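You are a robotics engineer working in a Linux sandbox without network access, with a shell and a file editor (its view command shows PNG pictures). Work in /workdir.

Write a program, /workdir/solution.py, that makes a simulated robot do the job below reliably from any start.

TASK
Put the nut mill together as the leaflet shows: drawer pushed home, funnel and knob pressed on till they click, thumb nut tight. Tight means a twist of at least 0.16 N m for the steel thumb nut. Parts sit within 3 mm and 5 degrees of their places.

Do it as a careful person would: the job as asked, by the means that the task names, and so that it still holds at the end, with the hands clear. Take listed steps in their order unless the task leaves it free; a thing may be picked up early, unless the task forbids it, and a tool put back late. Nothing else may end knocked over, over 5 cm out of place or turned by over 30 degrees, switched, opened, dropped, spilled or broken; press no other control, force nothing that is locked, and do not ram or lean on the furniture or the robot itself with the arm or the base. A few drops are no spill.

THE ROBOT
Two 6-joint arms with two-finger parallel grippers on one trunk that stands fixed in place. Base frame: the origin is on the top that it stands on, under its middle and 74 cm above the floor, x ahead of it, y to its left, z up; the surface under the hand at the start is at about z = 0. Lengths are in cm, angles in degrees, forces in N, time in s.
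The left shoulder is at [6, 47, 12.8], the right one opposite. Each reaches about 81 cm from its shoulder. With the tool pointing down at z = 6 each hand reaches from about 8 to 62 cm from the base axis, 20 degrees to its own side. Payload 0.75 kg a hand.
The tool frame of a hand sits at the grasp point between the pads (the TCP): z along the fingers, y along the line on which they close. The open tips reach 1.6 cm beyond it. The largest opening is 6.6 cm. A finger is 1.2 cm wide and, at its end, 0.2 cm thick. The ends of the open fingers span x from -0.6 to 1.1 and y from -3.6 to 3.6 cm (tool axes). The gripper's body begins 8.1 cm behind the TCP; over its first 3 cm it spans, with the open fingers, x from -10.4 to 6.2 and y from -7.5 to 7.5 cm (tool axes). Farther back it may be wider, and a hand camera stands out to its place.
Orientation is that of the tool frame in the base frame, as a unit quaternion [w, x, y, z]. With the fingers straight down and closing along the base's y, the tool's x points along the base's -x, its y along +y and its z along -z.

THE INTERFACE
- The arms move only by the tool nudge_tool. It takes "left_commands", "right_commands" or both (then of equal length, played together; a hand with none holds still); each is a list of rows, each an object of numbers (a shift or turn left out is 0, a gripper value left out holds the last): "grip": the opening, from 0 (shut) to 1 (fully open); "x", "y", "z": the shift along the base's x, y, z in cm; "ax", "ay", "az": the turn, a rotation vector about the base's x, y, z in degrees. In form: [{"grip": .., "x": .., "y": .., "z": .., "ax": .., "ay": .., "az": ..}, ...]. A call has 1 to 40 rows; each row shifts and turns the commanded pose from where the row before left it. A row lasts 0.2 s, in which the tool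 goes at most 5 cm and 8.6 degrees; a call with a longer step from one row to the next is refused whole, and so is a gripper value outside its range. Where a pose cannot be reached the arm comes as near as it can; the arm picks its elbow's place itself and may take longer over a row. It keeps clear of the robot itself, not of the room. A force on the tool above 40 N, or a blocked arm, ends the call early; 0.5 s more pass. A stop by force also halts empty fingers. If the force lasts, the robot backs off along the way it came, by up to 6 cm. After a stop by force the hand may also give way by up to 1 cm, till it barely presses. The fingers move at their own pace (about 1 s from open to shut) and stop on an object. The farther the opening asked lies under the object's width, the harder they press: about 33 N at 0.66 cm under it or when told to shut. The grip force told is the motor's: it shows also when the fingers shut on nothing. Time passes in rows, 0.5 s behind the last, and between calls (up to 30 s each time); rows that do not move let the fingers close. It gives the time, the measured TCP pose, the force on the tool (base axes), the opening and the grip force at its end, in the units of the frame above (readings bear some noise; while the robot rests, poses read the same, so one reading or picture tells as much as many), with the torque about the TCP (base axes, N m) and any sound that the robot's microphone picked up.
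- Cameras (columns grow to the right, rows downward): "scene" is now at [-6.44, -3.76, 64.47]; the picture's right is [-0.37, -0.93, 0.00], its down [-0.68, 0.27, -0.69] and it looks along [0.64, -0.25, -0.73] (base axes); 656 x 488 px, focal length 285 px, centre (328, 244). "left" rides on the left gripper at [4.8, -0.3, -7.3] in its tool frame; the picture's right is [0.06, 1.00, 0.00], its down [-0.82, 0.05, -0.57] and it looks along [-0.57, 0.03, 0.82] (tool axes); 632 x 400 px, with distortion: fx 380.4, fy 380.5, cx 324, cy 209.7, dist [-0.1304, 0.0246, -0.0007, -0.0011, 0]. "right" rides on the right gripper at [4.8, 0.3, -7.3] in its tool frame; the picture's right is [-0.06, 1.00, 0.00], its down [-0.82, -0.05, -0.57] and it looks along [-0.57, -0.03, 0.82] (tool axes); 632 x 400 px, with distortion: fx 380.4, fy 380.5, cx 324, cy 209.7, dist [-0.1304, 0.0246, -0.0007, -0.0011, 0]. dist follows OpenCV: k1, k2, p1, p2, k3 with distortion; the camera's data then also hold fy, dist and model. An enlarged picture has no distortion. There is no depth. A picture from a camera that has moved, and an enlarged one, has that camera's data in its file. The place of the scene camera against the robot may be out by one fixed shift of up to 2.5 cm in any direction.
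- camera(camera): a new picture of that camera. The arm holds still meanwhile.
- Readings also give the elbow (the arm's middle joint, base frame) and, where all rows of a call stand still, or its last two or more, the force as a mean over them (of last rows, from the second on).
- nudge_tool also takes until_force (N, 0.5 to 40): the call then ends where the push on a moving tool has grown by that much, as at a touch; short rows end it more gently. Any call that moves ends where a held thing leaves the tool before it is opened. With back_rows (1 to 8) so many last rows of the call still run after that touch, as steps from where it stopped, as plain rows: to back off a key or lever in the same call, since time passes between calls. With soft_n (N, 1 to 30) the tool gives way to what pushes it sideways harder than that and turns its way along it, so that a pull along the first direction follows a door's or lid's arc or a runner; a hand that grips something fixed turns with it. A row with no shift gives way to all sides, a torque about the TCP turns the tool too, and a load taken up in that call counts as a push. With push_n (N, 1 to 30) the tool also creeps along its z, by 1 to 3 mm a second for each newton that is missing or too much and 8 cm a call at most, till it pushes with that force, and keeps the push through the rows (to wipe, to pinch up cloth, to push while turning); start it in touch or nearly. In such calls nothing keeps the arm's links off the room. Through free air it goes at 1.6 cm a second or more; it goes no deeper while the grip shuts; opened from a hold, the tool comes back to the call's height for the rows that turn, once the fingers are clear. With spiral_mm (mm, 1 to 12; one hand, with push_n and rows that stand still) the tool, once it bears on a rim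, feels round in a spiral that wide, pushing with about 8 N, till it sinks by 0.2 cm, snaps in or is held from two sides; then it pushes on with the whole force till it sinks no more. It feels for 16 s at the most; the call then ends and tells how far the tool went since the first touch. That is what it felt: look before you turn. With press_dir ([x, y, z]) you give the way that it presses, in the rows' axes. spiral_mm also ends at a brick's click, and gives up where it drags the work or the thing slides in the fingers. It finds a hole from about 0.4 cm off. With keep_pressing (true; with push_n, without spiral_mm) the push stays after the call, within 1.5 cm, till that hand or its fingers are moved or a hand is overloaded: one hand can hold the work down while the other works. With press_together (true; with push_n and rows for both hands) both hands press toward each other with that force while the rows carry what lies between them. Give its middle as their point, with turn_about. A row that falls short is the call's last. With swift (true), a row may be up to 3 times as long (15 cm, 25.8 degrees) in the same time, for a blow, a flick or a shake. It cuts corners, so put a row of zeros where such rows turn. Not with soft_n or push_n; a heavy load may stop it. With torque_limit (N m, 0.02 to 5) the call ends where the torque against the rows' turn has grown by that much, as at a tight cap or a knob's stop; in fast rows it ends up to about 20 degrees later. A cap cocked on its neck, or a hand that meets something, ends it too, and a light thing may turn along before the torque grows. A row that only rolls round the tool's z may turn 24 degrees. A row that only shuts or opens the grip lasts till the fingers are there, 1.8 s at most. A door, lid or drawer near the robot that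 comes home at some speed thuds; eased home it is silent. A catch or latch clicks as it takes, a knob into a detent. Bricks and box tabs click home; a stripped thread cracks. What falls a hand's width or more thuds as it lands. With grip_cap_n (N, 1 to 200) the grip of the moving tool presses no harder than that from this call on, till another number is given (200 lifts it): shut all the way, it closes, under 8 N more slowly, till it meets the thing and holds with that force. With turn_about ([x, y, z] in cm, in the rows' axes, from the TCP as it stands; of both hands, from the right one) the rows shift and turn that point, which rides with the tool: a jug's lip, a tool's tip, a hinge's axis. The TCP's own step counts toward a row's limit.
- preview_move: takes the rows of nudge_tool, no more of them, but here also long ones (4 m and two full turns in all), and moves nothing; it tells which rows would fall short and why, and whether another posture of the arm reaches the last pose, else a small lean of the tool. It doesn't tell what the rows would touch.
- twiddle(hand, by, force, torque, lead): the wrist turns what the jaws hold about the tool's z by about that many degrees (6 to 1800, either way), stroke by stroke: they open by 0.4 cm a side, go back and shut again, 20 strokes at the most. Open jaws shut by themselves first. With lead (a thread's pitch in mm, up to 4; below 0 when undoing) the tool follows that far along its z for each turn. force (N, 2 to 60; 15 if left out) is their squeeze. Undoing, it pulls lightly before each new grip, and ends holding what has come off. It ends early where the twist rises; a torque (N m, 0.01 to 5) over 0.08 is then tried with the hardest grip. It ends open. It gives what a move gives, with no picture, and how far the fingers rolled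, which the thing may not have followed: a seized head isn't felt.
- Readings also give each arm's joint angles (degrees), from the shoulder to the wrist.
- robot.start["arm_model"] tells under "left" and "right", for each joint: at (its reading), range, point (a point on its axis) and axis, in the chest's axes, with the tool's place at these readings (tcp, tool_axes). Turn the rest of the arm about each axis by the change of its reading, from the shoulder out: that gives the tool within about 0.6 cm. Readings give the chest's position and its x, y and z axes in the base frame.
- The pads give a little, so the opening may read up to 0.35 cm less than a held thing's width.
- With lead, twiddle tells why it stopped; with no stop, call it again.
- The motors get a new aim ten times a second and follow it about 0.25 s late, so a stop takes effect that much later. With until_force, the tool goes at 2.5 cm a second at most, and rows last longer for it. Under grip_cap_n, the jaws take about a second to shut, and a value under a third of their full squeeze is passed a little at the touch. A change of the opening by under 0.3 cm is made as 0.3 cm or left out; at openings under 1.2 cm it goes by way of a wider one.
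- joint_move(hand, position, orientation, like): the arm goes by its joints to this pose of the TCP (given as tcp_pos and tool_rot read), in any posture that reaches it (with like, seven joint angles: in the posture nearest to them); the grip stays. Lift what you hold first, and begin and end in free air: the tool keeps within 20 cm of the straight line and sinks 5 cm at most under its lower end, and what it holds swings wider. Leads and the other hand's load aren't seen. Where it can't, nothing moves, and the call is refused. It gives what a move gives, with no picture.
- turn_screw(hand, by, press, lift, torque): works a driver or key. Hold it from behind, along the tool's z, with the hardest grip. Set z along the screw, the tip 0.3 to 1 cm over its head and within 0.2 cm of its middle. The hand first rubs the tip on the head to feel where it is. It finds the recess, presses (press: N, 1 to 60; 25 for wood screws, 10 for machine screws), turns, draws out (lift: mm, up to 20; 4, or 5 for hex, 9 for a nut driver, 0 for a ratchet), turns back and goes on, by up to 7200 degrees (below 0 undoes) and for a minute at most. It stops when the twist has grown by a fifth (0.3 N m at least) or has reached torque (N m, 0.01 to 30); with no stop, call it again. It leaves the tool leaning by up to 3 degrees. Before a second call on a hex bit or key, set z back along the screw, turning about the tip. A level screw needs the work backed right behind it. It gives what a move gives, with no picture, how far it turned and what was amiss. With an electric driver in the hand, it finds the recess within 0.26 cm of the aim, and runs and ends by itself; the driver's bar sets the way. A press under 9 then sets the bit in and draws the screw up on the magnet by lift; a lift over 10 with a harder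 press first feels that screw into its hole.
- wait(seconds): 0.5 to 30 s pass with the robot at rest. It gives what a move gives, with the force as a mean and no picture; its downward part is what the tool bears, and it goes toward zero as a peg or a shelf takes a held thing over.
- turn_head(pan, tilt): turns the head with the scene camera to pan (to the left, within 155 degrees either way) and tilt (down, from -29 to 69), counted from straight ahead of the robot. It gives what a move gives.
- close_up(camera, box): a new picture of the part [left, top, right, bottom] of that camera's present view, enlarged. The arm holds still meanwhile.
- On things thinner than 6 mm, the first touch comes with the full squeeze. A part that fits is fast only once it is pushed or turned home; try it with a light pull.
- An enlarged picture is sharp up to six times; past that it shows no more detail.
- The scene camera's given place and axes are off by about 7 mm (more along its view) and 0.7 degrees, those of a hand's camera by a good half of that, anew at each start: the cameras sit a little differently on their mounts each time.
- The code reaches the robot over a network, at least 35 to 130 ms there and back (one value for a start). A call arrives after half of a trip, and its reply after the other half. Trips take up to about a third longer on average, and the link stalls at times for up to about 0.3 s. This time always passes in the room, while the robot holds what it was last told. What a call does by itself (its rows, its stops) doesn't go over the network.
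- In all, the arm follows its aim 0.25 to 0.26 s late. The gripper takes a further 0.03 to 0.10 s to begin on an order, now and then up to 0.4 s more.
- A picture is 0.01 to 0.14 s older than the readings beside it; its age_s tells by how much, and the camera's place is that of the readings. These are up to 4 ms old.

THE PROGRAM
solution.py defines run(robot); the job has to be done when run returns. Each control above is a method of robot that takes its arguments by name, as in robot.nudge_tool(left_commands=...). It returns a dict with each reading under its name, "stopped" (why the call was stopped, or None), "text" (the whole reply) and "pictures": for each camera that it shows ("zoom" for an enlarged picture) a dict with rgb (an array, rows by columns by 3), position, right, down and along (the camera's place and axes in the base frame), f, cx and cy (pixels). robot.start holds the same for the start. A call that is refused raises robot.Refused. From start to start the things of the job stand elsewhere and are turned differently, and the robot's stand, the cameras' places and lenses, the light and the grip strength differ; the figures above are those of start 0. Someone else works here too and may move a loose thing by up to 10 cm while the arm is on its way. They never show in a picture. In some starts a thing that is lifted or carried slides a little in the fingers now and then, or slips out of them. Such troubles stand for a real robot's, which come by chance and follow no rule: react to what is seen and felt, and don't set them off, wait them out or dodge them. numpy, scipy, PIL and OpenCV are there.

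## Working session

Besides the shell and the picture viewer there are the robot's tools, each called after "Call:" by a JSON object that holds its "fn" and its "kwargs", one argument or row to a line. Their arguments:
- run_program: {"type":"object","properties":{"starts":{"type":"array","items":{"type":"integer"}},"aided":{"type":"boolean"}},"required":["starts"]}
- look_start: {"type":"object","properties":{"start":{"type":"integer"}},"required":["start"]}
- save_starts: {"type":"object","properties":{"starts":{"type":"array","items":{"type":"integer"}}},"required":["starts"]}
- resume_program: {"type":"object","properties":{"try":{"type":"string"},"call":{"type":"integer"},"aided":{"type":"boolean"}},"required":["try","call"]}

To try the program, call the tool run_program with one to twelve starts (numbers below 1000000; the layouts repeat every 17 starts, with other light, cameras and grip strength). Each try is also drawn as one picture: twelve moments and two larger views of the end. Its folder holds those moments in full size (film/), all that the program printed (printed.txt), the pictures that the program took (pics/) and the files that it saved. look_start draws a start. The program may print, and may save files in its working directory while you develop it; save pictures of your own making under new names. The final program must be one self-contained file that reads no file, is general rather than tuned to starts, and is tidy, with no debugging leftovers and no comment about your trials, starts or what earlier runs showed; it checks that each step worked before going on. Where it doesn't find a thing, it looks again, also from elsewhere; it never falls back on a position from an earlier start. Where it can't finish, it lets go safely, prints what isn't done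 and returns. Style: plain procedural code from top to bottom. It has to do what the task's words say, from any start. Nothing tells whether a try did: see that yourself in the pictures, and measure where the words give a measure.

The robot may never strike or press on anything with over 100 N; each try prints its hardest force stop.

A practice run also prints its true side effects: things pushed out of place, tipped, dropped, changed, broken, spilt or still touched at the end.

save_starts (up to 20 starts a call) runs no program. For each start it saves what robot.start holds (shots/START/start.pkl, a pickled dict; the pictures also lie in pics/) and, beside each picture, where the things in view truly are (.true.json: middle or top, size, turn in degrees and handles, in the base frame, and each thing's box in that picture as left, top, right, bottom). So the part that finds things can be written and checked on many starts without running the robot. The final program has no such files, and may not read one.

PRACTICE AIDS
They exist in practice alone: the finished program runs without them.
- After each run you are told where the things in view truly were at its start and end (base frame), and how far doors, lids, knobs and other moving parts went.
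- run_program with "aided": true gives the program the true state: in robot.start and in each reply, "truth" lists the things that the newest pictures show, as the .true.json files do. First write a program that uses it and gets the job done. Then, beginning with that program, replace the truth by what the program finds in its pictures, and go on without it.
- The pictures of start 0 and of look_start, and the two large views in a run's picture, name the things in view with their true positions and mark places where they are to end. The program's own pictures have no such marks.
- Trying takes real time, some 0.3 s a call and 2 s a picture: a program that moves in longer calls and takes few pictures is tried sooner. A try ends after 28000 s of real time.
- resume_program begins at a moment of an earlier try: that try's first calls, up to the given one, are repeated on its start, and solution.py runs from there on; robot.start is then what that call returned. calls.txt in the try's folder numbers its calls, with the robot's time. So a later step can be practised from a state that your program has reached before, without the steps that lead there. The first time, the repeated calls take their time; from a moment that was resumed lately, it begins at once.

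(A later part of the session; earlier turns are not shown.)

```bash
cd /workdir && cat src/a_head* src/b_* src/c_*
```

```text
"""Assemble the nut mill: drawer, bush, ring, cone, funnel, crank, washer, thumb nut, knob.

Lengths are in cm and poses are 4x4 matrices. Every part is described by a small
solid model whose edges are fitted to the pictures.
"""
import itertools
from types import SimpleNamespace

import cv2
import numpy as np
from scipy import ndimage
from scipy.optimize import least_squares
from scipy.spatial import KDTree
from scipy.spatial.transform import Rotation


# ---------------------------------------------------------------- geometry

def frame(at=(0, 0, 0), rot=None):
    pose = np.eye(4)
    pose[:3, 3] = at
    if rot is not None:
        pose[:3, :3] = rot
    return pose


def shift(x=0.0, y=0.0, z=0.0):
    return frame((x, y, z))


def turn(x=0.0, y=0.0, z=0.0):
    """The pose that turns by this rotation vector, in degrees."""
    return frame(rot=cv2.Rodrigues(np.radians([float(x), float(y), float(z)]))[0])


def motion(step):
    """Six numbers (shift, rotation vector in degrees) as a pose."""
    return shift(*step[:3]) @ turn(*step[3:])


def numbers(pose):
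    return np.r_[pose[:3, 3], Rotation.from_matrix(pose[:3, :3]).as_rotvec(degrees=True)]


def inverse(pose):
    return frame(-pose[:3, :3].T @ pose[:3, 3], pose[:3, :3].T)


def moved(pose, points):
    return np.asarray(points, float) @ pose[:3, :3].T + pose[:3, 3]


def unit(vectors):
    return vectors / (np.linalg.norm(vectors, axis=-1, keepdims=True) + 1e-12)


def dot(a, b):
    return np.sum(a * b, axis=-1)


def wrap(angle, period=360.0):
    return (angle + period / 2) % period - period / 2


def heading(pose):
    return np.degrees(np.arctan2(pose[1, 0], pose[0, 0]))


def lean(pose):
    return np.degrees(np.arccos(np.clip(pose[2, 2], -1, 1)))


def pose_gap(one, other):
    """The distance between two poses, with ten degrees counted as a centimetre."""
    return np.linalg.norm(numbers(inverse(one) @ other) * [1, 1, 1, 0.1, 0.1, 0.1])


def standing(x, y, yaw=0.0, z=0.0):
    return shift(x, y, z) @ turn(z=yaw)


# ---------------------------------------------------------------- solid models
# An edge sample is a row: point, tangent, the normals of the two faces that meet
# there, the radius of the rounding, and its weights as an outline and as a crease.

def edge_rows(points, tangent, first, second, *rest):
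    columns = [np.broadcast_to(part, points.shape) for part in (points, tangent, first, second)]
    return np.hstack(columns + [np.tile(rest, (len(points), 1))])


def box_edges(low, high, side, step, *rest):
    rows, axes = [], np.eye(3)
    for along in range(3):
        a, b = (along + 1) % 3, (along + 2) % 3
        count = max(2, round((high[along] - low[along]) / step))
        for sa, sb in itertools.product((-1, 1), repeat=2):
            points = np.zeros((count, 3))
            points[:, along] = np.linspace(low[along], high[along], count + 2)[1:-1]
            points[:, a] = high[a] if sa > 0 else low[a]
            points[:, b] = high[b] if sb > 0 else low[b]
            first = sa * axes[a] * (1 if a == 2 else side)
            second = sb * axes[b] * (1 if b == 2 else side)
            if side > 0 or along == 2 or (sa if a == 2 else sb) > 0:
                rows.append(edge_rows(points, axes[along], first, second, *rest))
    return np.vstack(rows)


def block(x, y, z, step=0.3, rounding=0.0, outline=1.0, crease=0.0, pocket=None, inner=1.0):
    """A box, with an optional box-shaped pocket that is open upward."""
    low, high = np.array([x, y, z], float).T
    rows = box_edges(low, high, 1, step, rounding, outline, crease)
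    if pocket is not None:
        pocket = np.array(pocket, float).T
        rows = np.vstack([rows, box_edges(*pocket, -1, step, rounding, inner * outline, inner * crease)])
    return SimpleNamespace(kind='block', low=low, high=high, pocket=pocket, rows=rows, place=np.eye(4))


def lathe(profile, step=0.15, place=None, outline=1.0, crease=1.0, sides=1.0, slot=0.0):
    """A turned solid. The profile (radius, height) runs up the outside and down the inside."""
    profile = np.array(profile, float)
    run = np.roll(profile, -1, 0) - profile
    normals = unit(np.c_[run[:, 1], -run[:, 0]])
    rows = []
    for (radius, z), before, after in zip(profile, np.roll(normals, 1, 0), normals):
        if radius > 0:
            angles = np.linspace(0, 2 * np.pi, 4 * round(radius * 1.6 / step + 1), endpoint=False)
            out = np.c_[np.cos(angles), np.sin(angles), 0 * angles]
            first, second = (out * n[0] + [0, 0, n[1]] for n in (before, after))
            sharp = crease * (before @ after < 0.8 and before[0] * after[1] > before[1] * after[0])
            rows.append(edge_rows(out * radius + [0, 0, z], np.cross([0, 0, 1], out),
                                  first, second, 0.0, outline, sharp))
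    rows = np.vstack(rows)
    return SimpleNamespace(kind='lathe', profile=profile, run=run, normals=normals, step=step, sides=sides,
                           slot=slot, rows=rows[np.abs(rows[:, 0]) >= slot],
                           place=np.eye(4) if place is None else place)


def wire(points, weight=1.0):
    """An edge that is drawn through these points and hides nothing."""
    points = np.asarray(points, float)
    rows = edge_rows(points, unit(np.gradient(points, axis=0)), 0.0, 0.0, 0.0, weight, weight)
    return SimpleNamespace(kind='wire', rows=rows, place=np.eye(4))


def circle(radius, z, step=0.05, weight=1.0):
    angles = np.arange(0, 2 * np.pi, step / radius)
    return wire(np.c_[radius * np.cos(angles), radius * np.sin(angles), z + 0 * angles], weight)


def screen(*corners):
    """A triangle that hides what lies behind it and has no edges of its own."""
    return SimpleNamespace(kind='screen', corners=np.array(corners, float), place=np.eye(4))


def placed(shape, pose):
    return [SimpleNamespace(**{**vars(solid), 'place': pose @ solid.place}) for solid in shape]


def side_lines(solid, eye):
    """Where the sight lines graze the flanks of a turned solid."""
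    rows = []
    for (radius, z), run, normal in zip(solid.profile, solid.run, solid.normals):
        if normal[0] > 0.05:
            cosine = (radius - normal[1] * (eye[2] - z) / normal[0]) / (np.hypot(*eye[:2]) + 1e-9)
            share = np.linspace(0, 1, round(np.hypot(*run) / solid.step) + 3)[1:-1, None]
            for side in (-1, 1):
                angle = np.arctan2(eye[1], eye[0]) + side * np.arccos(np.clip(cosine, -1, 1))
                out, up = np.array([np.cos(angle), np.sin(angle), 0]), np.array([0, 0, 1.0])
                along, face = out * run[0] + up * run[1], out * normal[0] + up * normal[1]
                weight = solid.sides * (abs(cosine) < 0.98 and abs(radius * out[0]) >= solid.slot)
                rows.append(edge_rows(out * radius + up * z + share * along, unit(along),
                                      face, face, 0.0, weight, weight))
    return rows


def slab_span(low, high, origin, ray):
    ray = np.where(np.abs(ray) < 1e-9, 1e-9, ray)
    one, two = (low - origin) / ray, (high - origin) / ray
    return np.maximum(np.minimum(one, two).max(1), 0), np.minimum(np.maximum(one, two).min(1), 1)


def blocks_sight(solid, points, eye):
    """Which of the points the solid hides from the eye (both in its shape's frame)."""
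    back = inverse(solid.place)
    origin = moved(back, points)
    ray = moved(back, eye) - origin
    if solid.kind == 'screen':
        corner, (one, two) = solid.corners[0], solid.corners[1:] - solid.corners[0]
        basis = np.linalg.inv([one, two, np.cross(one, two)])
        origin, ray = (origin - corner) @ basis, ray @ basis
        t = -origin[:, 2] / (ray[:, 2] + 1e-12)
        u, v = (origin[:, :2] + t[:, None] * ray[:, :2]).T
        return (t > 0) & (t < 1) & (u >= 0) & (v >= 0) & (u + v <= 1)
    if solid.kind == 'block':
        enter, leave = slab_span(solid.low, solid.high, origin, ray)
        hit = enter < leave
        if solid.pocket is not None:
            first, last = slab_span(solid.pocket[0] - 1e-3, solid.pocket[1] + 1e-3, origin, ray)
            hit &= (first > enter) | (last < leave)
        return hit
    hit = np.zeros(len(origin), bool)
    for (radius, z), (wider, higher) in zip(solid.profile, solid.run):
        if radius == 0 and wider == 0:
            continue
        higher = higher if abs(higher) > 1e-3 else 1e-3
        r0, r1 = radius + wider / higher * (origin[:, 2] - z), wider / higher * ray[:, 2]
        a = dot(ray[:, :2], ray[:, :2]) - r1 * r1
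        b = dot(origin[:, :2], ray[:, :2]) - r0 * r1
        square = b * b - a * (dot(origin[:, :2], origin[:, :2]) - r0 * r0)
        for sign in (-1, 1):
            t = (-b + sign * np.sqrt(np.maximum(square, 0))) / (a + 1e-12)
            share = (origin[:, 2] + t * ray[:, 2] - z) / higher
            hit |= ((square > 0) & (t > 0) & (t < 1) & (share >= 0) & (share <= 1)
                    & (np.abs(origin[:, 0] + t * ray[:, 0]) >= solid.slot))
    return hit


def hidden(things, points, eye):
    """Which points lie behind one of the things, given as (shape, pose)."""
    mask = np.zeros(len(points), bool)
    for shape, pose in things:
        back = inverse(pose)
        local, local_eye = moved(back, points), moved(back, eye)
        for solid in shape:
            if solid.kind != 'wire':
                mask |= blocks_sight(solid, local, local_eye)
    return mask


def all_edges(shape, eye):
    """Points, tangents, weights and probes (just off the surface) of a shape's edges."""
    found = []
    for solid in shape:
        local = moved(inverse(solid.place), eye)
        rows = np.vstack([solid.rows] + (side_lines(solid, local) if solid.kind == 'lathe' else []))
        point, tangent, first, second = (rows[:, i:i + 3] for i in (0, 3, 6, 9))
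        rounding, outline, crease = rows[:, 12:].T
        sight, between = local - point, unit(first + second)
        faces = (dot(first, sight) > -1e-6).astype(int) + (dot(second, sight) > -1e-6)
        across = unit(np.cross(tangent, sight))
        across *= np.sign(dot(across, between))[:, None]
        outward = np.where(faces[:, None] == 1, across, between)
        seen = point + rounding[:, None] * (outward - between / (dot(between, first)[:, None] + 1e-9))
        found.append((moved(solid.place, seen), tangent @ solid.place[:3, :3].T,
                      outline * (faces == 1) + crease * (faces == 2),
                      moved(solid.place, point + 0.02 * (between + unit(sight)))))
    return [np.concatenate(column) for column in zip(*found)]


def surface_points(shape, spacing=0.45):
    """A thin cloud of points on a shape, for keeping the hands off it."""
    clouds = []
    for solid in shape:
        rows = [solid.rows]
        if solid.kind == 'lathe':
            for angle in range(0, 180, 10):
                rows += side_lines(solid, 1e3 * turn(z=angle)[:3, 0])
        clouds.append(moved(solid.place, np.vstack(rows)[:, :3]))
    cloud = np.vstack(clouds)
    cloud = cloud[np.argsort(-cloud[:, 2])]
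    return cloud[np.unique(np.round(cloud / spacing), axis=0, return_index=True)[1]]

# ---------------------------------------------------------------- pictures

def make_view(picture):
    rotation = Rotation.from_matrix(np.c_[picture['right'], picture['down'], picture['along']])
    rgb = np.asarray(picture['rgb'], np.float32)
    return SimpleNamespace(
        rgb=rgb, soft=cv2.GaussianBlur(rgb, (0, 0), 1.0), size=np.array(rgb.shape[1::-1]),
        pose=frame(picture['position'], rotation.as_matrix()), blockers=[],
        free=np.ones(rgb.shape[:2], np.float32),
        focal=np.array([picture['f'], picture.get('fy', picture['f'])]),
        centre=np.array([picture['cx'], picture['cy']]) - 0.5, dist=picture.get('dist'))


def pixels(view, points, camera=None):
    local = moved(inverse(view.pose if camera is None else camera), points)
    flat = np.clip(local[..., :2] / np.maximum(local[..., 2:], 1e-3), -1.6, 1.6)
    if view.dist is not None:
        k1, k2, p1, p2, k3 = view.dist
        x, y = flat[..., 0], flat[..., 1]
        r2 = x * x + y * y
        gain = 1 + r2 * (k1 + r2 * (k2 + r2 * k3))
        flat = np.stack([x * gain + 2 * p1 * x * y + p2 * (r2 + 2 * x * x),
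                         y * gain + p1 * (r2 + 2 * y * y) + 2 * p2 * x * y], -1)
    return flat * view.focal + view.centre


def in_picture(view, spots, margin=4):
    return np.all((spots > margin) & (spots < view.size - 1 - margin), axis=-1)


def colours(image, spots):
    """The image's values at these spots, interpolated."""
    grid = np.asarray(spots, np.float32).reshape(len(spots), -1, 2)
    values = cv2.remap(image, grid, None, cv2.INTER_LINEAR, borderMode=cv2.BORDER_REPLICATE)
    return values.reshape(spots.shape[:-1] + image.shape[2:])


def visible_edges(view, shape, pose, gap=3.0):
    """The edge samples of a shape that this view should show, some pixels apart."""
    eye = view.pose[:3, 3]
    point, tangent, weight, probe = all_edges(shape, moved(inverse(pose), eye))
    spots = pixels(view, moved(pose, point))
    index = np.flatnonzero((weight > 0) & in_picture(view, spots))
    index = index[~hidden([(shape, pose)] + view.blockers, moved(pose, probe[index]), eye)]
    index = index[np.unique(np.round(spots[index] / gap) @ [1, 10000], return_index=True)[1]]
    along = unit(pixels(view, moved(pose, point[index] + 0.01 * tangent[index])) - spots[index])
    return SimpleNamespace(view=view, index=index, point=point[index], weight=weight[index],
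                           spots=spots[index], normal=along[:, ::-1] * [1, -1])


def find_edges(edges, reach):
    """Along each sample's normal: the offsets and clearness of the three best colour steps."""
    offsets = np.arange(-reach - 2, reach + 3.0)
    along = edges.normal[:, ::-1] * [1, -1]
    line = edges.spots[:, None] + offsets[:, None] * edges.normal[:, None]
    strip = sum(colours(edges.view.soft, line + side * along[:, None]) for side in (-2, 0, 2)) / 3
    step = np.linalg.norm(strip[:, 2:] - strip[:, :-2], axis=2)
    before, peak, after = step[:, :-2], step[:, 1:-1], step[:, 2:]
    clear = peak / (peak + 6 + 0.08 * strip[:, 2:-2].mean(2))
    clear *= (peak > before) & (peak >= after) & (peak > 0.25 * peak.max(1, keepdims=True))
    clear = np.clip((clear - 0.2) / 0.6, 0, 1)
    where = offsets[2:-2] + 0.5 * (before - after) / np.minimum(before - 2 * peak + after, -1e-6)
    best = np.argsort(-clear, axis=1)[:, :3]
    edges.offsets, edges.clear = np.take_along_axis(where, best, 1), np.take_along_axis(clear, best, 1)


def misfit(edges, spots, spread):
    """For each sample, the distance to the likeliest colour step and the trust in it."""
    miss = dot(spots - edges.spots, edges.normal)[:, None] - edges.offsets
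    trust = edges.clear / (1 + (miss / spread) ** 2) ** 2
    pick = np.arange(len(miss)), trust.argmax(1)
    return miss[pick], trust[pick]


def fit_shape(views, shape, pose, slack, reaches=(10, 5, 3), about=None, first=None):
    """Refine an expected pose on the edges in the views, beginning at the pose `first`.

    slack is the doubt along and about the axes of the frame `about` (else the shape's own).
    The result's support is the share of the shape's edges that the pictures bear out.
    """
    slack, free, probe = np.asarray(slack, float), np.flatnonzero(slack), 1e-3
    about = pose if about is None else about
    local = inverse(about) @ pose
    result = SimpleNamespace(pose=pose if first is None else first, support=0.0, count=0)
    state = numbers(inverse(about) @ result.pose @ inverse(local))
    prior = np.diag(slack[free] ** -2.0)
    for reach in reaches:
        sets = [visible_edges(view, shape, result.pose) for view in views]
        sets = [edges for edges in sets if len(edges.point) > 5]
        if not sets:
            break
        for edges in sets:
            find_edges(edges, reach)
        weight = np.concatenate([edges.weight for edges in sets])
        normal = np.concatenate([edges.normal for edges in sets])
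        for spread in np.geomspace(reach / 2, max(reach / 5, 0.8), 4):
            poses = [about @ motion(state + nudge) @ local for nudge in [0, *(probe * np.eye(6)[free])]]
            spots = [[pixels(edges.view, moved(each, edges.point)) for edges in sets] for each in poses]
            miss, trust = np.hstack([misfit(edges, at, spread) for edges, at in zip(sets, spots[0])])
            slope = np.stack([dot(np.vstack(at) - np.vstack(spots[0]), normal) / probe for at in spots[1:]], 1)
            pull = slope.T * trust * weight / (4 * spread ** 2)
            result.know = pull @ slope + prior
            state[free] -= np.linalg.solve(result.know, pull @ miss + prior @ state[free])
        result.pose, result.count = about @ motion(state) @ local, len(weight)
        result.support = np.sum(weight * (np.abs(miss) < 1.5) * (trust > 0.02)) / weight.sum()
    return result


def best_fit(fits):
    return max(fits, key=lambda fit: fit.support, default=SimpleNamespace(pose=None, support=0.0, count=0))


def edge_field(view, shrink):
    """Per pixel of a reduced picture, the direction of the colour step as a doubled angle."""
    small = cv2.resize(view.rgb, None, fx=1 / shrink, fy=1 / shrink, interpolation=cv2.INTER_AREA)
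    small = cv2.GaussianBlur(small, (0, 0), 0.8)
    gx, gy = (cv2.Sobel(small, cv2.CV_32F, *order, scale=0.25) for order in ((1, 0), (0, 1)))
    field = np.dstack([dot(gx, gx) - dot(gy, gy), 2 * dot(gx, gy)])
    power = dot(gx, gx) + dot(gy, gy)
    field /= (power + (6 + 0.1 * small.mean(2)) ** 2)[..., None]
    field *= cv2.resize(view.free, field.shape[1::-1])[..., None]
    return cv2.GaussianBlur(field, (0, 0), 1.0)


def slide_search(view, shape, poses, radius, shrink=2, keep=3):
    """Slide each pose's outline over the picture: the best (score, pose, pixel shift) found."""
    reach = int(radius / shrink) + 1
    field = np.pad(edge_field(view, shrink), ((reach, reach), (reach, reach), (0, 0)))
    found = []
    for pose in poses:
        edges = visible_edges(view, shape, pose, gap=2.0 * shrink)
        score = np.zeros((2 * reach + 1, 2 * reach + 1), np.float32)
        nx, ny = edges.normal.T
        cells = np.round((edges.spots + 0.5) / shrink - 0.5).astype(int)
        for (x, y), a, b in zip(cells, edges.weight * (nx * nx - ny * ny), edges.weight * 2 * nx * ny):
            window = field[y:y + 2 * reach + 1, x:x + 2 * reach + 1]
            score += float(a) * window[..., 0] + float(b) * window[..., 1]
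        score /= edges.weight.sum() + 5
        rows, columns = np.nonzero(score >= cv2.dilate(score, np.ones((5, 5))))
        for i in np.argsort(-score[rows, columns])[:keep]:
            found.append((score[rows[i], columns[i]], pose, shrink * np.array([columns[i] - reach, rows[i] - reach])))
    return sorted(found, key=lambda item: -item[0])[:keep]
```

```bash
cd /workdir && cat src/d_* src/e_*
```

```text
# ---------------------------------------------------------------- the mill and its parts
# The mill's frame lies on the table under the shaft, with x toward the mill's back.

SHAFT_TOP = 18.5
SHAFT = [lathe([(0, 7.47), (0.4, 7.47), (0.4, 18.28), (0.29, SHAFT_TOP), (0, SHAFT_TOP)], step=0.06)]
COLLAR = [lathe([(3.295, 7.47), (3.295, 9.43), (2.91, 9.43), (2.91, 7.47)], step=0.1, slot=0.7, crease=0.3)]
MILL = [block((-14.8, 6.98), (-7.5, 7.5), (0, 1.36), rounding=0.27),
        block((-5.81, 5.81), (-6.01, 6.01), (6.02, 7.47), rounding=0.18,
              pocket=((-2, 2), (-2, 2), (6.3, 7.47)), inner=0),
        block((-5.45, 5.49), (4.64, 5.59), (1.36, 6.02), rounding=0.1),
        block((-5.45, 5.49), (-5.59, -4.64), (1.36, 6.02), rounding=0.1),
        block((4.7, 5.49), (-4.64, 4.64), (1.36, 6.02), outline=0)] + COLLAR + SHAFT
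MILL_POINTS = surface_points(MILL)

SHAPES = {
    'drawer': [block((-0.73, 0), (-5.4, 5.4), (0, 4.5), step=0.15, rounding=0.15, crease=0.3),
               block((0, 10.11), (-4.48, 4.48), (0, 4.32), step=0.15, rounding=0.1, crease=0.3,
                     pocket=((0.575, 9.6), (-3.97, 3.97), (0.5, 4.32))),
               lathe([(0, 0.73), (0.52, 0.73), (0.52, 1.85), (0.97, 1.85), (0.97, 2.74), (0.87, 2.84), (0, 2.84)],
                     step=0.08, place=shift(z=2.5) @ turn(y=-90))],
    'bush': [lathe([(0.457, 0), (0.755, 0), (0.805, 0.05), (0.805, 0.95), (0.755, 1), (0.457, 1)], step=0.04)],
    'ring': [lathe([(1.89, 0), (2.82, 0), (2.82, 3), (2.44, 3)], step=0.08),
             block((2.7, 3.26), (-0.42, 0.42), (0.38, 2.01), step=0.08, crease=1),
             block((-3.26, -2.7), (-0.42, 0.42), (0.38, 2.01), step=0.08, crease=1)],
    'cone': [lathe([(0, 0), (1.73, 0), (1.11, 2.83), (1.11, 7.24), (0, 7.24)], step=0.08, sides=0.5),
             block((-0.69, 0.69), (-0.69, 0.69), (7.24, 8.66), step=0.06, rounding=0.06, crease=0.5),
             circle(0.47, 8.66)],
    'funnel': [lathe([(3.5, 0), (3.82, 0), (3.82, 3.4), (5.82, 6.43), (5.55, 6.43), (3.45, 3.35),
                      (2.37, 3.35), (2.37, 3.1), (3.5, 3.1)], step=0.12)],
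    'crank': [block((-1.48, 1.48), (-1.48, 1.48), (0, 1.39), step=0.08, rounding=0.06, crease=0.5,
                    pocket=((-0.77, 0.77), (-0.77, 0.77), (0, 1.39))),
              block((1.48, 9.6), (-0.88, 0.88), (0, 0.99), step=0.1, rounding=0.08, crease=0.3),
              lathe([(0, 0.99), (0.38, 0.99), (0.38, 2.09), (0.28, 2.24), (0, 2.24)], step=0.05, place=shift(8.53))],
    'washer': [lathe([(0.453, 0), (1.25, 0), (1.3, 0.05), (1.3, 0.75), (1.25, 0.8), (0.453, 0.8)], step=0.04)],
    'nut': [lathe([(0.433, 0), (1, 0), (1, 0.4), (1.47, 0.4), (1.47, 1.6), (0.433, 1.6)], step=0.04)],
    'knob': [lathe([(0, 0), (0.88, 0), (0.88, 0.85), (1.25, 1.5), (1.35, 2.13), (1.25, 2.73), (0.85, 3.1), (0, 3.1)],
                   step=0.05, crease=0)]}
POINTS = {name: surface_points(shape) for name, shape in SHAPES.items()}

# Per part, in the leaflet's order: its place on the mill and the turn after which it looks the same
# (0 if it is round). Then three heights above its place: where it clears the shaft or pin, where
# it enters its close fit, and below which it is surely in that fit.
PIN = shift(8.53, 0, 0.99)
DROOP = shift(1.1) @ turn(y=4) @ shift(-1.1)
SEATS = {'drawer': shift(-5.53, 0, 1.36), 'bush': shift(z=6.7), 'ring': standing(0, 0, 90, 7.47),
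         'cone': shift(z=7.7), 'funnel': shift(z=7.47), 'crank': standing(0, 0, -90, 14.94),
         'washer': shift(z=16.36), 'nut': shift(z=17.2), 'knob': standing(0, 0, -90, 14.94) @ DROOP @ PIN}
PERIOD = {'drawer': 360, 'bush': 0, 'ring': 180, 'cone': 90, 'funnel': 0, 'crank': 360,
          'washer': 0, 'nut': 0, 'knob': 0}
ENTRY = {name: SHAFT_TOP - seat[2, 3] for name, seat in SEATS.items()} | {'drawer': 0.0, 'knob': 1.25}
GATE = ENTRY | {'ring': 1.96, 'funnel': 1.96, 'crank': 1.42}
ENTERED = {'bush': 10.5, 'ring': 0.6, 'cone': 8.0, 'funnel': 0.9, 'crank': 0.6, 'washer': 1.3, 'nut': 1.05, 'knob': 0.6}


# ---------------------------------------------------------------- the gripper and its grasps

FULL_OPENING = 6.6
TIP = 1.45
PAD_MIDDLE = 0.28
PADS = shift(PAD_MIDDLE, 0, TIP - 0.5)


def finger_edges(width):
    """The straight outlines that the fingers show to their own camera."""
    lines = [((0.59, 0, 1.37), (-0.06, 0, 1.37), 12), ((-0.16, 0.005, 1.24), (-2.06, 0.537, -3.95), 60),
             ((0.9, 0.205, 1.27), (1.45, 1.484, -1.55), 50)]
    return [wire((np.linspace(a, b, count) + [0, width / 2, 0]) * [1, side, 1])
            for a, b, count in lines for side in (-1, 1)]


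def finger_screens(width):
    """What the fingers hide from their own camera."""
    near, outer, far = (0.78, -0.03, 1.48), (0.98, 0.2, 1.48), (-0.3, -0.03, 1.48)
    notch, bump, root = (2.2, 0.42, -4.35), (2.8, 0.48, -4.95), (2.6, 0.5, -6.8)
    heel, flank, beside = (-3.0, 0.7, -6.8), (2.1, 2.9, -4.35), (2.8, 5, -4.95)
    corners = [(near, far, heel), (near, heel, notch), (notch, heel, root), (notch, root, bump),
               (near, outer, flank), (near, flank, notch), (bump, beside, root), (beside, (2.6, 5, -6.8), root)]
    return [screen(*(np.add(each, [0, width / 2, 0]) * [1, side, 1])) for each in corners for side in (-1, 1)]


def hand_hulls(width):
    """Tapered boxes that enclose the hand: x0, x1, y0, y1, z at the back and at the front."""
    half = width / 2
    hulls = [[(-3.8, 3.8, -8.2, 8.2, -13), (-3.8, 3.8, -8.2, 8.2, -8.1)],
             [(-11.1, -3, -2.6, 2.6, -14.5), (-11.1, -3, -2.6, 2.6, -8.1)],
             [(2, 10, -3.2, 3.2, -15), (2, 7.8, -2.8, 2.8, -6.2)],
             [(-4.5, 4.5, -4.5, 4.5, -24), (-4.5, 4.5, -4.5, 4.5, -12)]]
    for (back, front) in [((-1.8, 1.6, 0.45, 2.3, -3.2), (-0.25, 0.9, 0, 0.2, 1.55)),
                          ((-2.8, 3.0, 0.6, 4.1, -8.1), (-1.8, 2.6, 0.45, 2.4, -3.2))]:
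        hulls.append([(x0, x1, half + y0, half + y1, z) for x0, x1, y0, y1, z in (back, front)])
        hulls.append([(x0, x1, -half - y1, -half - y0, z) for x0, x1, y0, y1, z in (back, front)])
    return np.array(hulls, float)


def pinch(point, width, depth, yaw, tilt=0.0, roll=0.0, cant=0.0, spare=1.6, pad=PAD_MIDDLE, cost=0.0, approach=2.0):
    """A grasp: the tool's pose in the part's frame, with the tips `depth` past the point.

    The fingers come on canted against the faces that they take, and these square up as they close.
    """
    pose, closed = (turn(z=yaw) @ shift(*point) @ turn(x=angle) @ turn(y=180 + tilt) @ shift(-pad, 0, depth - TIP)
                    for angle in (roll + cant, roll))
    return SimpleNamespace(pose=pose, closed=closed, width=width, opening=min(width + spare, FULL_OPENING),
                           cost=cost + abs(tilt) / 15 + abs(cant) / 5, approach=approach + depth - 0.5)


def flipped(grasp):
    """The same hold with the hand turned half way round."""
    half_turn = shift(PAD_MIDDLE) @ turn(z=180) @ shift(-PAD_MIDDLE)
    return SimpleNamespace(**{**vars(grasp), 'pose': grasp.pose @ half_turn, 'closed': grasp.closed @ half_turn})


def grasps(name, fitting):
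    """The holds in which a part can be fitted, or the wider choice for just carrying it."""
    round_about = range(0, 360, 15)
    tilts = (0,) if fitting else (0, -15, 15, -30, 30, -45, 45)
    if name == 'drawer':
        holds = [pinch((side, 0.08, 3.4), 1.3, 1.0, -90, tilt) for side in (-2.3, 2.3) for tilt in tilts]
        if not fitting:
            holds += [pinch((5, side, 3.4), 0.5, 1.0, 0, tilt, cost=1) for side in (-4.22, 4.22) for tilt in tilts]
            holds += [pinch((0, 9.85, 3.4), 0.5, 1.0, -90, tilt, cost=2) for tilt in tilts]
        return holds + [flipped(hold) for hold in holds]
    if name == 'funnel':
        holds = [pinch((0, 5.15, 5.62), 0.25, 0.9, yaw, tilt, roll=-34) for yaw in round_about for tilt in tilts]
        return holds + [flipped(hold) for hold in holds]
    if name == 'crank':
        holds = [pinch((0, 0, 0.8), 2.96, 0.55 - abs(tilt) / 150, 0, tilt) for tilt in tilts]
        if not fitting:
            holds += [pinch((along, 0, 0.65), 1.76, 0.4 - abs(tilt) / 150 - abs(cant) / 75, 0, tilt, cant=cant,
                            spare=1.1, cost=abs(along - 3.4) / 3)
                      for along in (3.4, 6.2) for tilt in tilts[:5] for cant in (0, -8, 8, -16, 16)]
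        return holds + [flipped(hold) for hold in holds]
    if name == 'cone':
        return [pinch((0, 0, 6.0), 2.22, 0.8, yaw, tilt, approach=4.0)
                for yaw in round_about for tilt in {*tilts, -15, 15}]
    height, width, depth = {'bush': (0.6, 1.61, 0.35), 'ring': (2.5, 5.64, 0.35), 'washer': (0.55, 2.6, 0.33),
                            'nut': (1.0, 2.94, 0.7), 'knob': (2.13, 2.7, 0.6)}[name]
    pad = 0.0 if fitting and name == 'nut' else PAD_MIDDLE
    return [pinch((0, 0, height), width, depth - abs(tilt) / 150, yaw, tilt, pad=pad)
            for yaw in round_about for tilt in tilts]


# ---------------------------------------------------------------- the arms
# Angles are waist, shoulder, elbow, forearm roll, wrist pitch and wrist roll. The motors' readings
# are off by arm.offsets, which is measured on the mill; all poses here are the true ones.

UPPER_ARM, ELBOW_OFFSET, FOREARM, HAND = 30.0, 5.955, 30.0, 19.97
JOINT_LOW = np.array([-120, -98, 27, -100, 15, -166])
JOINT_HIGH = np.array([120, 66, 172, 100, 121, 166])
JOINT_PLAY = np.array([0.14, 0.4, 0.18, 0.1, 0.12, 0.1])
REST = np.array([0.0, -18, 88, 0, 108, 0])
HAND_LIMIT, ELBOW_LIMIT = 59.8, 52.0
ROBOT = [lathe([(0, 0), (6.5, 0), (6.5, 1), (4, 3), (0, 3)], step=1.5),
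         lathe([(0, 0), (2.5, 0), (2.5, 40), (0, 40)], step=1.5, place=turn(y=-13))] + [
    solid for y in (-47, 47) for solid in (
        lathe([(0, 0), (10.8, 0), (10.8, 2), (0, 2)], step=1.5, place=shift(6, y)),
        lathe([(0, 2), (7.5, 2), (7.5, 9), (5.5, 15), (0, 15)], step=1.5, place=shift(6, y)),
        block((-15, 0), (y - 6, y + 6), (0, 7), step=1.5))]
ROBOT_POINTS = surface_points(ROBOT, 1.5)


class Trouble(Exception):
    """A step did not go as it should."""


class Surprise(Trouble):
    """A closer look calls for a new plan; nothing has been touched."""


def pose_of(reply, hand):
    w, x, y, z = reply[hand + '_tool_rot']
    return frame(reply[hand + '_tcp_pos'], Rotation.from_quat([x, y, z, w]).as_matrix())


def make_arm(job, hand):
    start = job.robot.start
    lens = make_view(start['pictures'][hand])
    mount = inverse(pose_of(start, hand)) @ lens.pose
    return SimpleNamespace(job=job, hand=hand, lens=lens, base=np.eye(4),
                           shoulder=np.array([6, 47 if hand == 'left' else -47, 12.82]),
                           offsets=np.zeros(6), lead=np.zeros(6), given_mount=mount, mount=mount,
                           sightings=[], finger_fit=None, held=None, grip=None, grasp=None, fitting=False, failed=[])


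def other_arm(arm):
    return arm.job.left if arm is arm.job.right else arm.job.right


def links(arm, angles):
    """The frames of the forearm (at the elbow) and of the tool, by the motors' reckoning."""
    waist, shoulder, elbow, twist, pitch, roll = angles
    forearm = shift(*arm.shoulder) @ turn(z=waist) @ turn(y=shoulder) @ shift(ELBOW_OFFSET, 0, UPPER_ARM) @ turn(y=elbow)
    return forearm, forearm @ shift(z=FOREARM) @ turn(z=twist) @ turn(y=pitch) @ turn(z=roll) @ shift(z=HAND)


def link_angles(arm, pose):
    """The joint angles for a tool pose, with the arm stretched toward it if it is too far."""
    x, y, z = pose[:3, 3] - HAND * pose[:3, 2] - arm.shoulder
    out, upper = np.hypot(x, y), np.hypot(UPPER_ARM, ELBOW_OFFSET)
    span = min(np.hypot(out, z), upper + FOREARM - 0.1)
    rise = np.arctan2(out, z) - np.arccos((upper ** 2 + span ** 2 - FOREARM ** 2) / (2 * upper * span))
    bend = np.pi - np.arccos((upper ** 2 + FOREARM ** 2 - span ** 2) / (2 * upper * FOREARM))
    waist, crook = np.degrees(np.arctan2(y, x)), np.arctan2(ELBOW_OFFSET, UPPER_ARM)
    wrist = (turn(z=waist) @ turn(y=np.degrees(rise + bend)))[:3, :3].T @ pose[:3, :3]
    return np.r_[waist, np.degrees([rise - crook, bend + crook, np.arctan2(wrist[1, 2], wrist[0, 2]),
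                                    np.arccos(np.clip(wrist[2, 2], -1, 1)), np.arctan2(wrist[2, 1], -wrist[2, 0])])]


def angles_for(arm, pose):
    return link_angles(arm, inverse(arm.base) @ pose) - arm.offsets


def pose_at(arm, angles):
    return arm.base @ links(arm, angles + arm.offsets)[1]


def angles_now(arm):
    return link_angles(arm, pose_of(arm.job.reply, arm.hand))


def tool(arm):
    return pose_at(arm, angles_now(arm))


def opening(arm):
    return arm.job.reply[arm.hand + '_gripper_width']


def in_range(arm, angles):
    return (np.all((JOINT_LOW <= angles) & (angles <= JOINT_HIGH))
            and abs(links(arm, angles)[0][1, 3]) < ELBOW_LIMIT)


def play_rows(arm, path, may_stop=False, **options):
    """Move on from where the arm is through these joint angles, one row each.

    A joint only follows once its aim leads it by its play, so the aim jumps where a joint turns round.
    """
    aims, lead, last = [angles_now(arm)], arm.lead, angles_now(arm)
    for angles in path:
        moving = np.abs(angles - last) > 0.04
        lead, last = np.where(moving, np.sign(angles - last) * JOINT_PLAY, lead), np.where(moving, angles, last)
        aims.append(angles + lead - arm.lead)
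    poses = [links(arm, angles)[1] for angles in aims + aims[-1:]]
    rows = [dict(zip(('x', 'y', 'z', 'ax', 'ay', 'az'),
                     map(float, np.r_[new[:3, 3] - old[:3, 3], numbers(new @ inverse(old))[3:]])))
            for old, new in zip(poses, poses[1:])]
    for first in range(0, len(rows), 40):
        call(arm.job, 'nudge_tool', **{arm.hand + '_commands': rows[first:first + 40]}, **options)
        if arm.job.reply['stopped']:
            arm.lead = np.zeros(6)
            if 'left the tool' in arm.job.reply['stopped']:
                arm.held = None
            elif may_stop:
                return False
            raise Trouble(f"the {arm.hand} arm was stopped: {arm.job.reply['stopped']}")
    arm.lead = np.clip(lead + path[-1] - angles_now(arm), -JOINT_PLAY, JOINT_PLAY)
    return True


def call(job, control, **arguments):
    """Use a control and keep its readings, and whether it was heard to click."""
    try:
        reply = getattr(job.robot, control)(**arguments)
    except job.robot.Refused as refusal:
        raise Trouble(f'{control} was refused: {refusal}') from None
    job.reply = {**job.reply, **reply}
    heard = ' '.join(line for line in reply['text'].splitlines() if line.startswith('heard'))
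    job.clicks += 'click' in heard or 'snap' in heard
    return reply


def set_opening(arm, width, **options):
    call(arm.job, 'nudge_tool', **{arm.hand + '_commands': [{'grip': float(np.clip(width / FULL_OPENING, 0, 1))}]},
         **options)


def between(start, goal, share):
    """The pose part of the way along the straight line."""
    rotation = turn(*share * numbers(goal @ inverse(start))[3:])[:3, :3] @ start[:3, :3]
    return frame(start[:3, 3] + share * (goal[:3, 3] - start[:3, 3]), rotation)


def glide(arm, goal, step=1.5, **options):
    """Go along the straight line to a pose, `step` a row."""
    start = tool(arm)
    count = 1 + int(max(np.linalg.norm(goal[:3, 3] - start[:3, 3]) / step,
                        np.linalg.norm(numbers(goal @ inverse(start))[3:]) / 5))
    path = [angles_for(arm, between(start, goal, (i + 1) / count)) for i in range(count)]
    return play_rows(arm, path, **options)


def settle(arm, goal, point=(0, 0, TIP), aside=0.05, height=0.2, tries=16):
    """Work against the joints' friction till this point of the tool is where the goal has it."""
    aim = moved(tool(arm), point)
    for left in range(tries, -1, -1):
        now, angles = tool(arm), angles_now(arm)
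        miss = moved(goal, point) - moved(now, point)
        sideways, turned = np.hypot(*miss[:2]), np.linalg.norm(numbers(goal @ inverse(now))[3:])
        if abs(miss[2]) < height and turned < 1.0 and sideways < max(aside, 0.2):
            if sideways < aside:
                return True
            wrist = moved(now, (0, 0, -HAND))
            lever = moved(now, point) - wrist
            swing = turn(*np.degrees(np.cross(lever, miss * [1, 1, 0]) / dot(lever, lever)))
            step = angles_for(arm, shift(*wrist) @ swing @ shift(*-wrist) @ now) - angles
        else:
            step = angles_for(arm, goal) - angles
        if not left or np.linalg.norm(aim - moved(now, point)) > 1.3:
            break
        angles += np.clip(step, -2, 2)
        aim += moved(pose_at(arm, angles), point) - moved(now, point)
        play_rows(arm, [angles])
    return False


def force(arm):
    return np.array(arm.job.reply[arm.hand + '_wrist_force'])


def advance(arm, goal, way, step, loose=0.0, ease=0.6):
    """Step along `way` to a pose, within `loose` of the line; False where something holds the tool back.

    The joints are soft, so how far the tool falls behind is a measure of its push: some 15 N a centimetre.
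    Of that push the share `ease` is taken off again at a stop.
    """
    behind = 0.0
    for _ in range(80):
        now = tool(arm)
        left = (goal - now)[:3, 3] @ way
        if left < 0.08:
            return True
        on_line, stride = shift(*-left * way) @ goal, min(step, left + 0.05)
        share = max(0.0, 1 - loose / (pose_gap(now, on_line) + 1e-6))
        glide(arm, shift(*stride * way) @ between(now, on_line, share), 0.5)
        behind = max(0.0, behind + stride - (tool(arm) - now)[:3, 3] @ way)
        push = -force(arm) @ way
        if behind + 0.05 * push > 0.85 and (push > 8 or behind > 1.4):
            break
    glide(arm, shift(*-ease * behind * way) @ tool(arm))
    return False


# ---------------------------------------------------------------- keeping clear of things

FOREARM_HULL = np.array([[(-3.5, 3.5, -4, 4, 0), (-3.5, 3.5, -4, 4, FOREARM)]], float)


def obstacles(job, without=None):
    clouds = [moved(pose, POINTS[name])
              for name, pose in job.place.items() if name != without]
    return np.vstack(clouds + [moved(job.mill, MILL_POINTS), job.clutter])


def hull_distance(hulls, points):
    """The least distance from the points to the hulls; below zero if one lies inside."""
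    if not len(points):
        return np.inf
    back, front = hulls[:, :1], hulls[:, 1:]
    share = np.clip((points[:, 2] - back[..., 4]) / (front[..., 4] - back[..., 4]), 0, 1)
    x0, x1, y0, y1 = np.moveaxis(back[..., :4] + share[..., None] * (front - back)[..., :4], -1, 0)
    x, y, z = points.T
    gaps = np.stack([np.maximum(x0 - x, x - x1), np.maximum(y0 - y, y - y1),
                     np.maximum(back[..., 4] - z, z - front[..., 4])])
    return np.min(np.linalg.norm(np.maximum(gaps, 0), axis=0) + np.minimum(gaps.max(0), 0))


def loaded_hulls(arm):
    """The hand's hulls as it is now, with a box round what it holds."""
    hulls = hand_hulls(opening(arm))
    if arm.held is None:
        return hulls
    cloud = moved(arm.grip, POINTS[arm.held])
    (x0, y0, z0), (x1, y1, z1) = cloud.min(0), cloud.max(0)
    return np.concatenate([hulls, [[(x0, x1, y0, y1, z0), (x0, x1, y0, y1, z1)]]])


def clearance(arm, angles, hulls, points, low=False):
    """How far hand and forearm keep from the points, the room's sides and, unless working low, the table."""
    if not in_range(arm, angles):
        return -np.inf
    forearm, pose = (arm.base @ each for each in links(arm, angles + arm.offsets))
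    corners = moved(pose, hulls[..., [[0, 2, 4], [0, 3, 4], [1, 2, 4], [1, 3, 4]]].reshape(-1, 3))
    if low and corners[:, 2].min() < -0.05:
        return -np.inf
    local = moved(inverse(pose), points)
    near = (np.abs(local[:, :2]).max(1) < 16) & (local[:, 2] < hulls[..., 4].max() + 4)
    high = points[:, 2] > min(forearm[2, 3], pose[2, 3] - HAND * pose[2, 2]) - 8
    return min(4.0, 4.0 if low else corners[:, 2].min(), HAND_LIMIT - np.abs(corners[:, 1]).max(),
               hull_distance(hulls, local[near]), hull_distance(FOREARM_HULL, moved(inverse(forearm), points[high])))


def raised(arm, angles, height):
    """Joint angles that take the tool up to this height, as nearly as the arm can."""
    pose = pose_at(arm, angles)
    pose = shift(z=max(0.0, height - pose[2, 3])) @ pose
    inward = unit((arm.shoulder - pose[:3, 3]) * [1, 1, 0])
    for _ in range(30):
        if link_angles(arm, pose)[2] > 35:
            break
        pose = shift(*inward) @ pose
    higher = angles_for(arm, pose)
    higher[5] = angles[5] + wrap(higher[5] - angles[5])
    return np.clip(higher, JOINT_LOW, JOINT_HIGH)


def joint_line(arm, start, goal, step=3.0, swing=6.2):
    """Rows from one set of joint angles to another, slow at both ends."""
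    poses = [links(arm, each)[1] for each in np.linspace(start, goal, 9)]
    pace = max(max(np.linalg.norm(b[:3, 3] - a[:3, 3]) / step, np.linalg.norm(numbers(inverse(a) @ b)[3:]) / swing)
               for a, b in zip(poses, poses[1:]))
    steps = np.r_[0.4, np.ones(int(8 * pace)), 0.6, 0.25]
    return list(start + np.outer(np.cumsum(steps) / steps.sum(), goal - start))


def path_is_clear(arm, path, hulls, points, margin):
    """Whether the rows keep a margin from things, or near their ends as much as those do."""
    ends = [angles_now(arm), path[-1]]
    rooms = [max(clearance(arm, np.clip(end, JOINT_LOW, JOINT_HIGH), hulls, points), -1.0) - 0.3 for end in ends]
    for angles in path:
        away = [pose_gap(pose_at(arm, end), pose_at(arm, angles)) for end in ends]
        need = min(margin, *(room + 0.2 * max(0.0, gone - 4) for room, gone in zip(rooms, away)))
        if away[0] > 2 and clearance(arm, angles, hulls, points) < need:
            return False
    return True


def clear_path(arm, goal):
    """A clear path to these joint angles, direct if it can be, else over the top of things; or None."""
    start, hulls, points = angles_now(arm), loaded_hulls(arm), obstacles(arm.job)
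    routes = [[]]
    for height in (12, 18, 24, 29, 34):
        up, down = raised(arm, start, height), raised(arm, goal, height)
        routes += [[up], [down], [up, down]]
    routes += [[up, np.r_[up[0], REST[1:]], np.r_[down[0], REST[1:]], down]]
    for margin, step in ((3.0, 3.0), (1.2, 1.5)):
        for route in routes:
            stops = [start, *route, goal]
            path = [row for a, b in zip(stops, stops[1:]) if np.abs(b - a).max() > 0.01
                    for row in joint_line(arm, a, b, step)] + [goal]
            if path_is_clear(arm, path, hulls, points, margin):
                return path
    return None


def plan_path(arm, goal):
    path = clear_path(arm, goal)
    if path is None:
        raise Trouble(f'the {arm.hand} arm has no clear way')
    return path


def travel(arm, goal, **options):
    """Go by a clear path to a pose."""
    play_rows(arm, plan_path(arm, angles_for(arm, goal)), **options)


def stand_back(arm):
    """Take the arm to its own side, out of the scene camera's sight."""
    hulls, points = loaded_hulls(arm), obstacles(arm.job)
    inward = -np.sign(arm.shoulder[1])
    rests = [REST + (inward * waist, 0, 0, 0, 0, roll) for waist in (0, 12) for roll in (0, 90, -90)]
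    rest = max(rests, key=lambda angles: clearance(arm, angles, hulls, points))
    if np.abs(angles_now(arm) - rest)[:5].max() > 3:
        play_rows(arm, plan_path(arm, rest))
```

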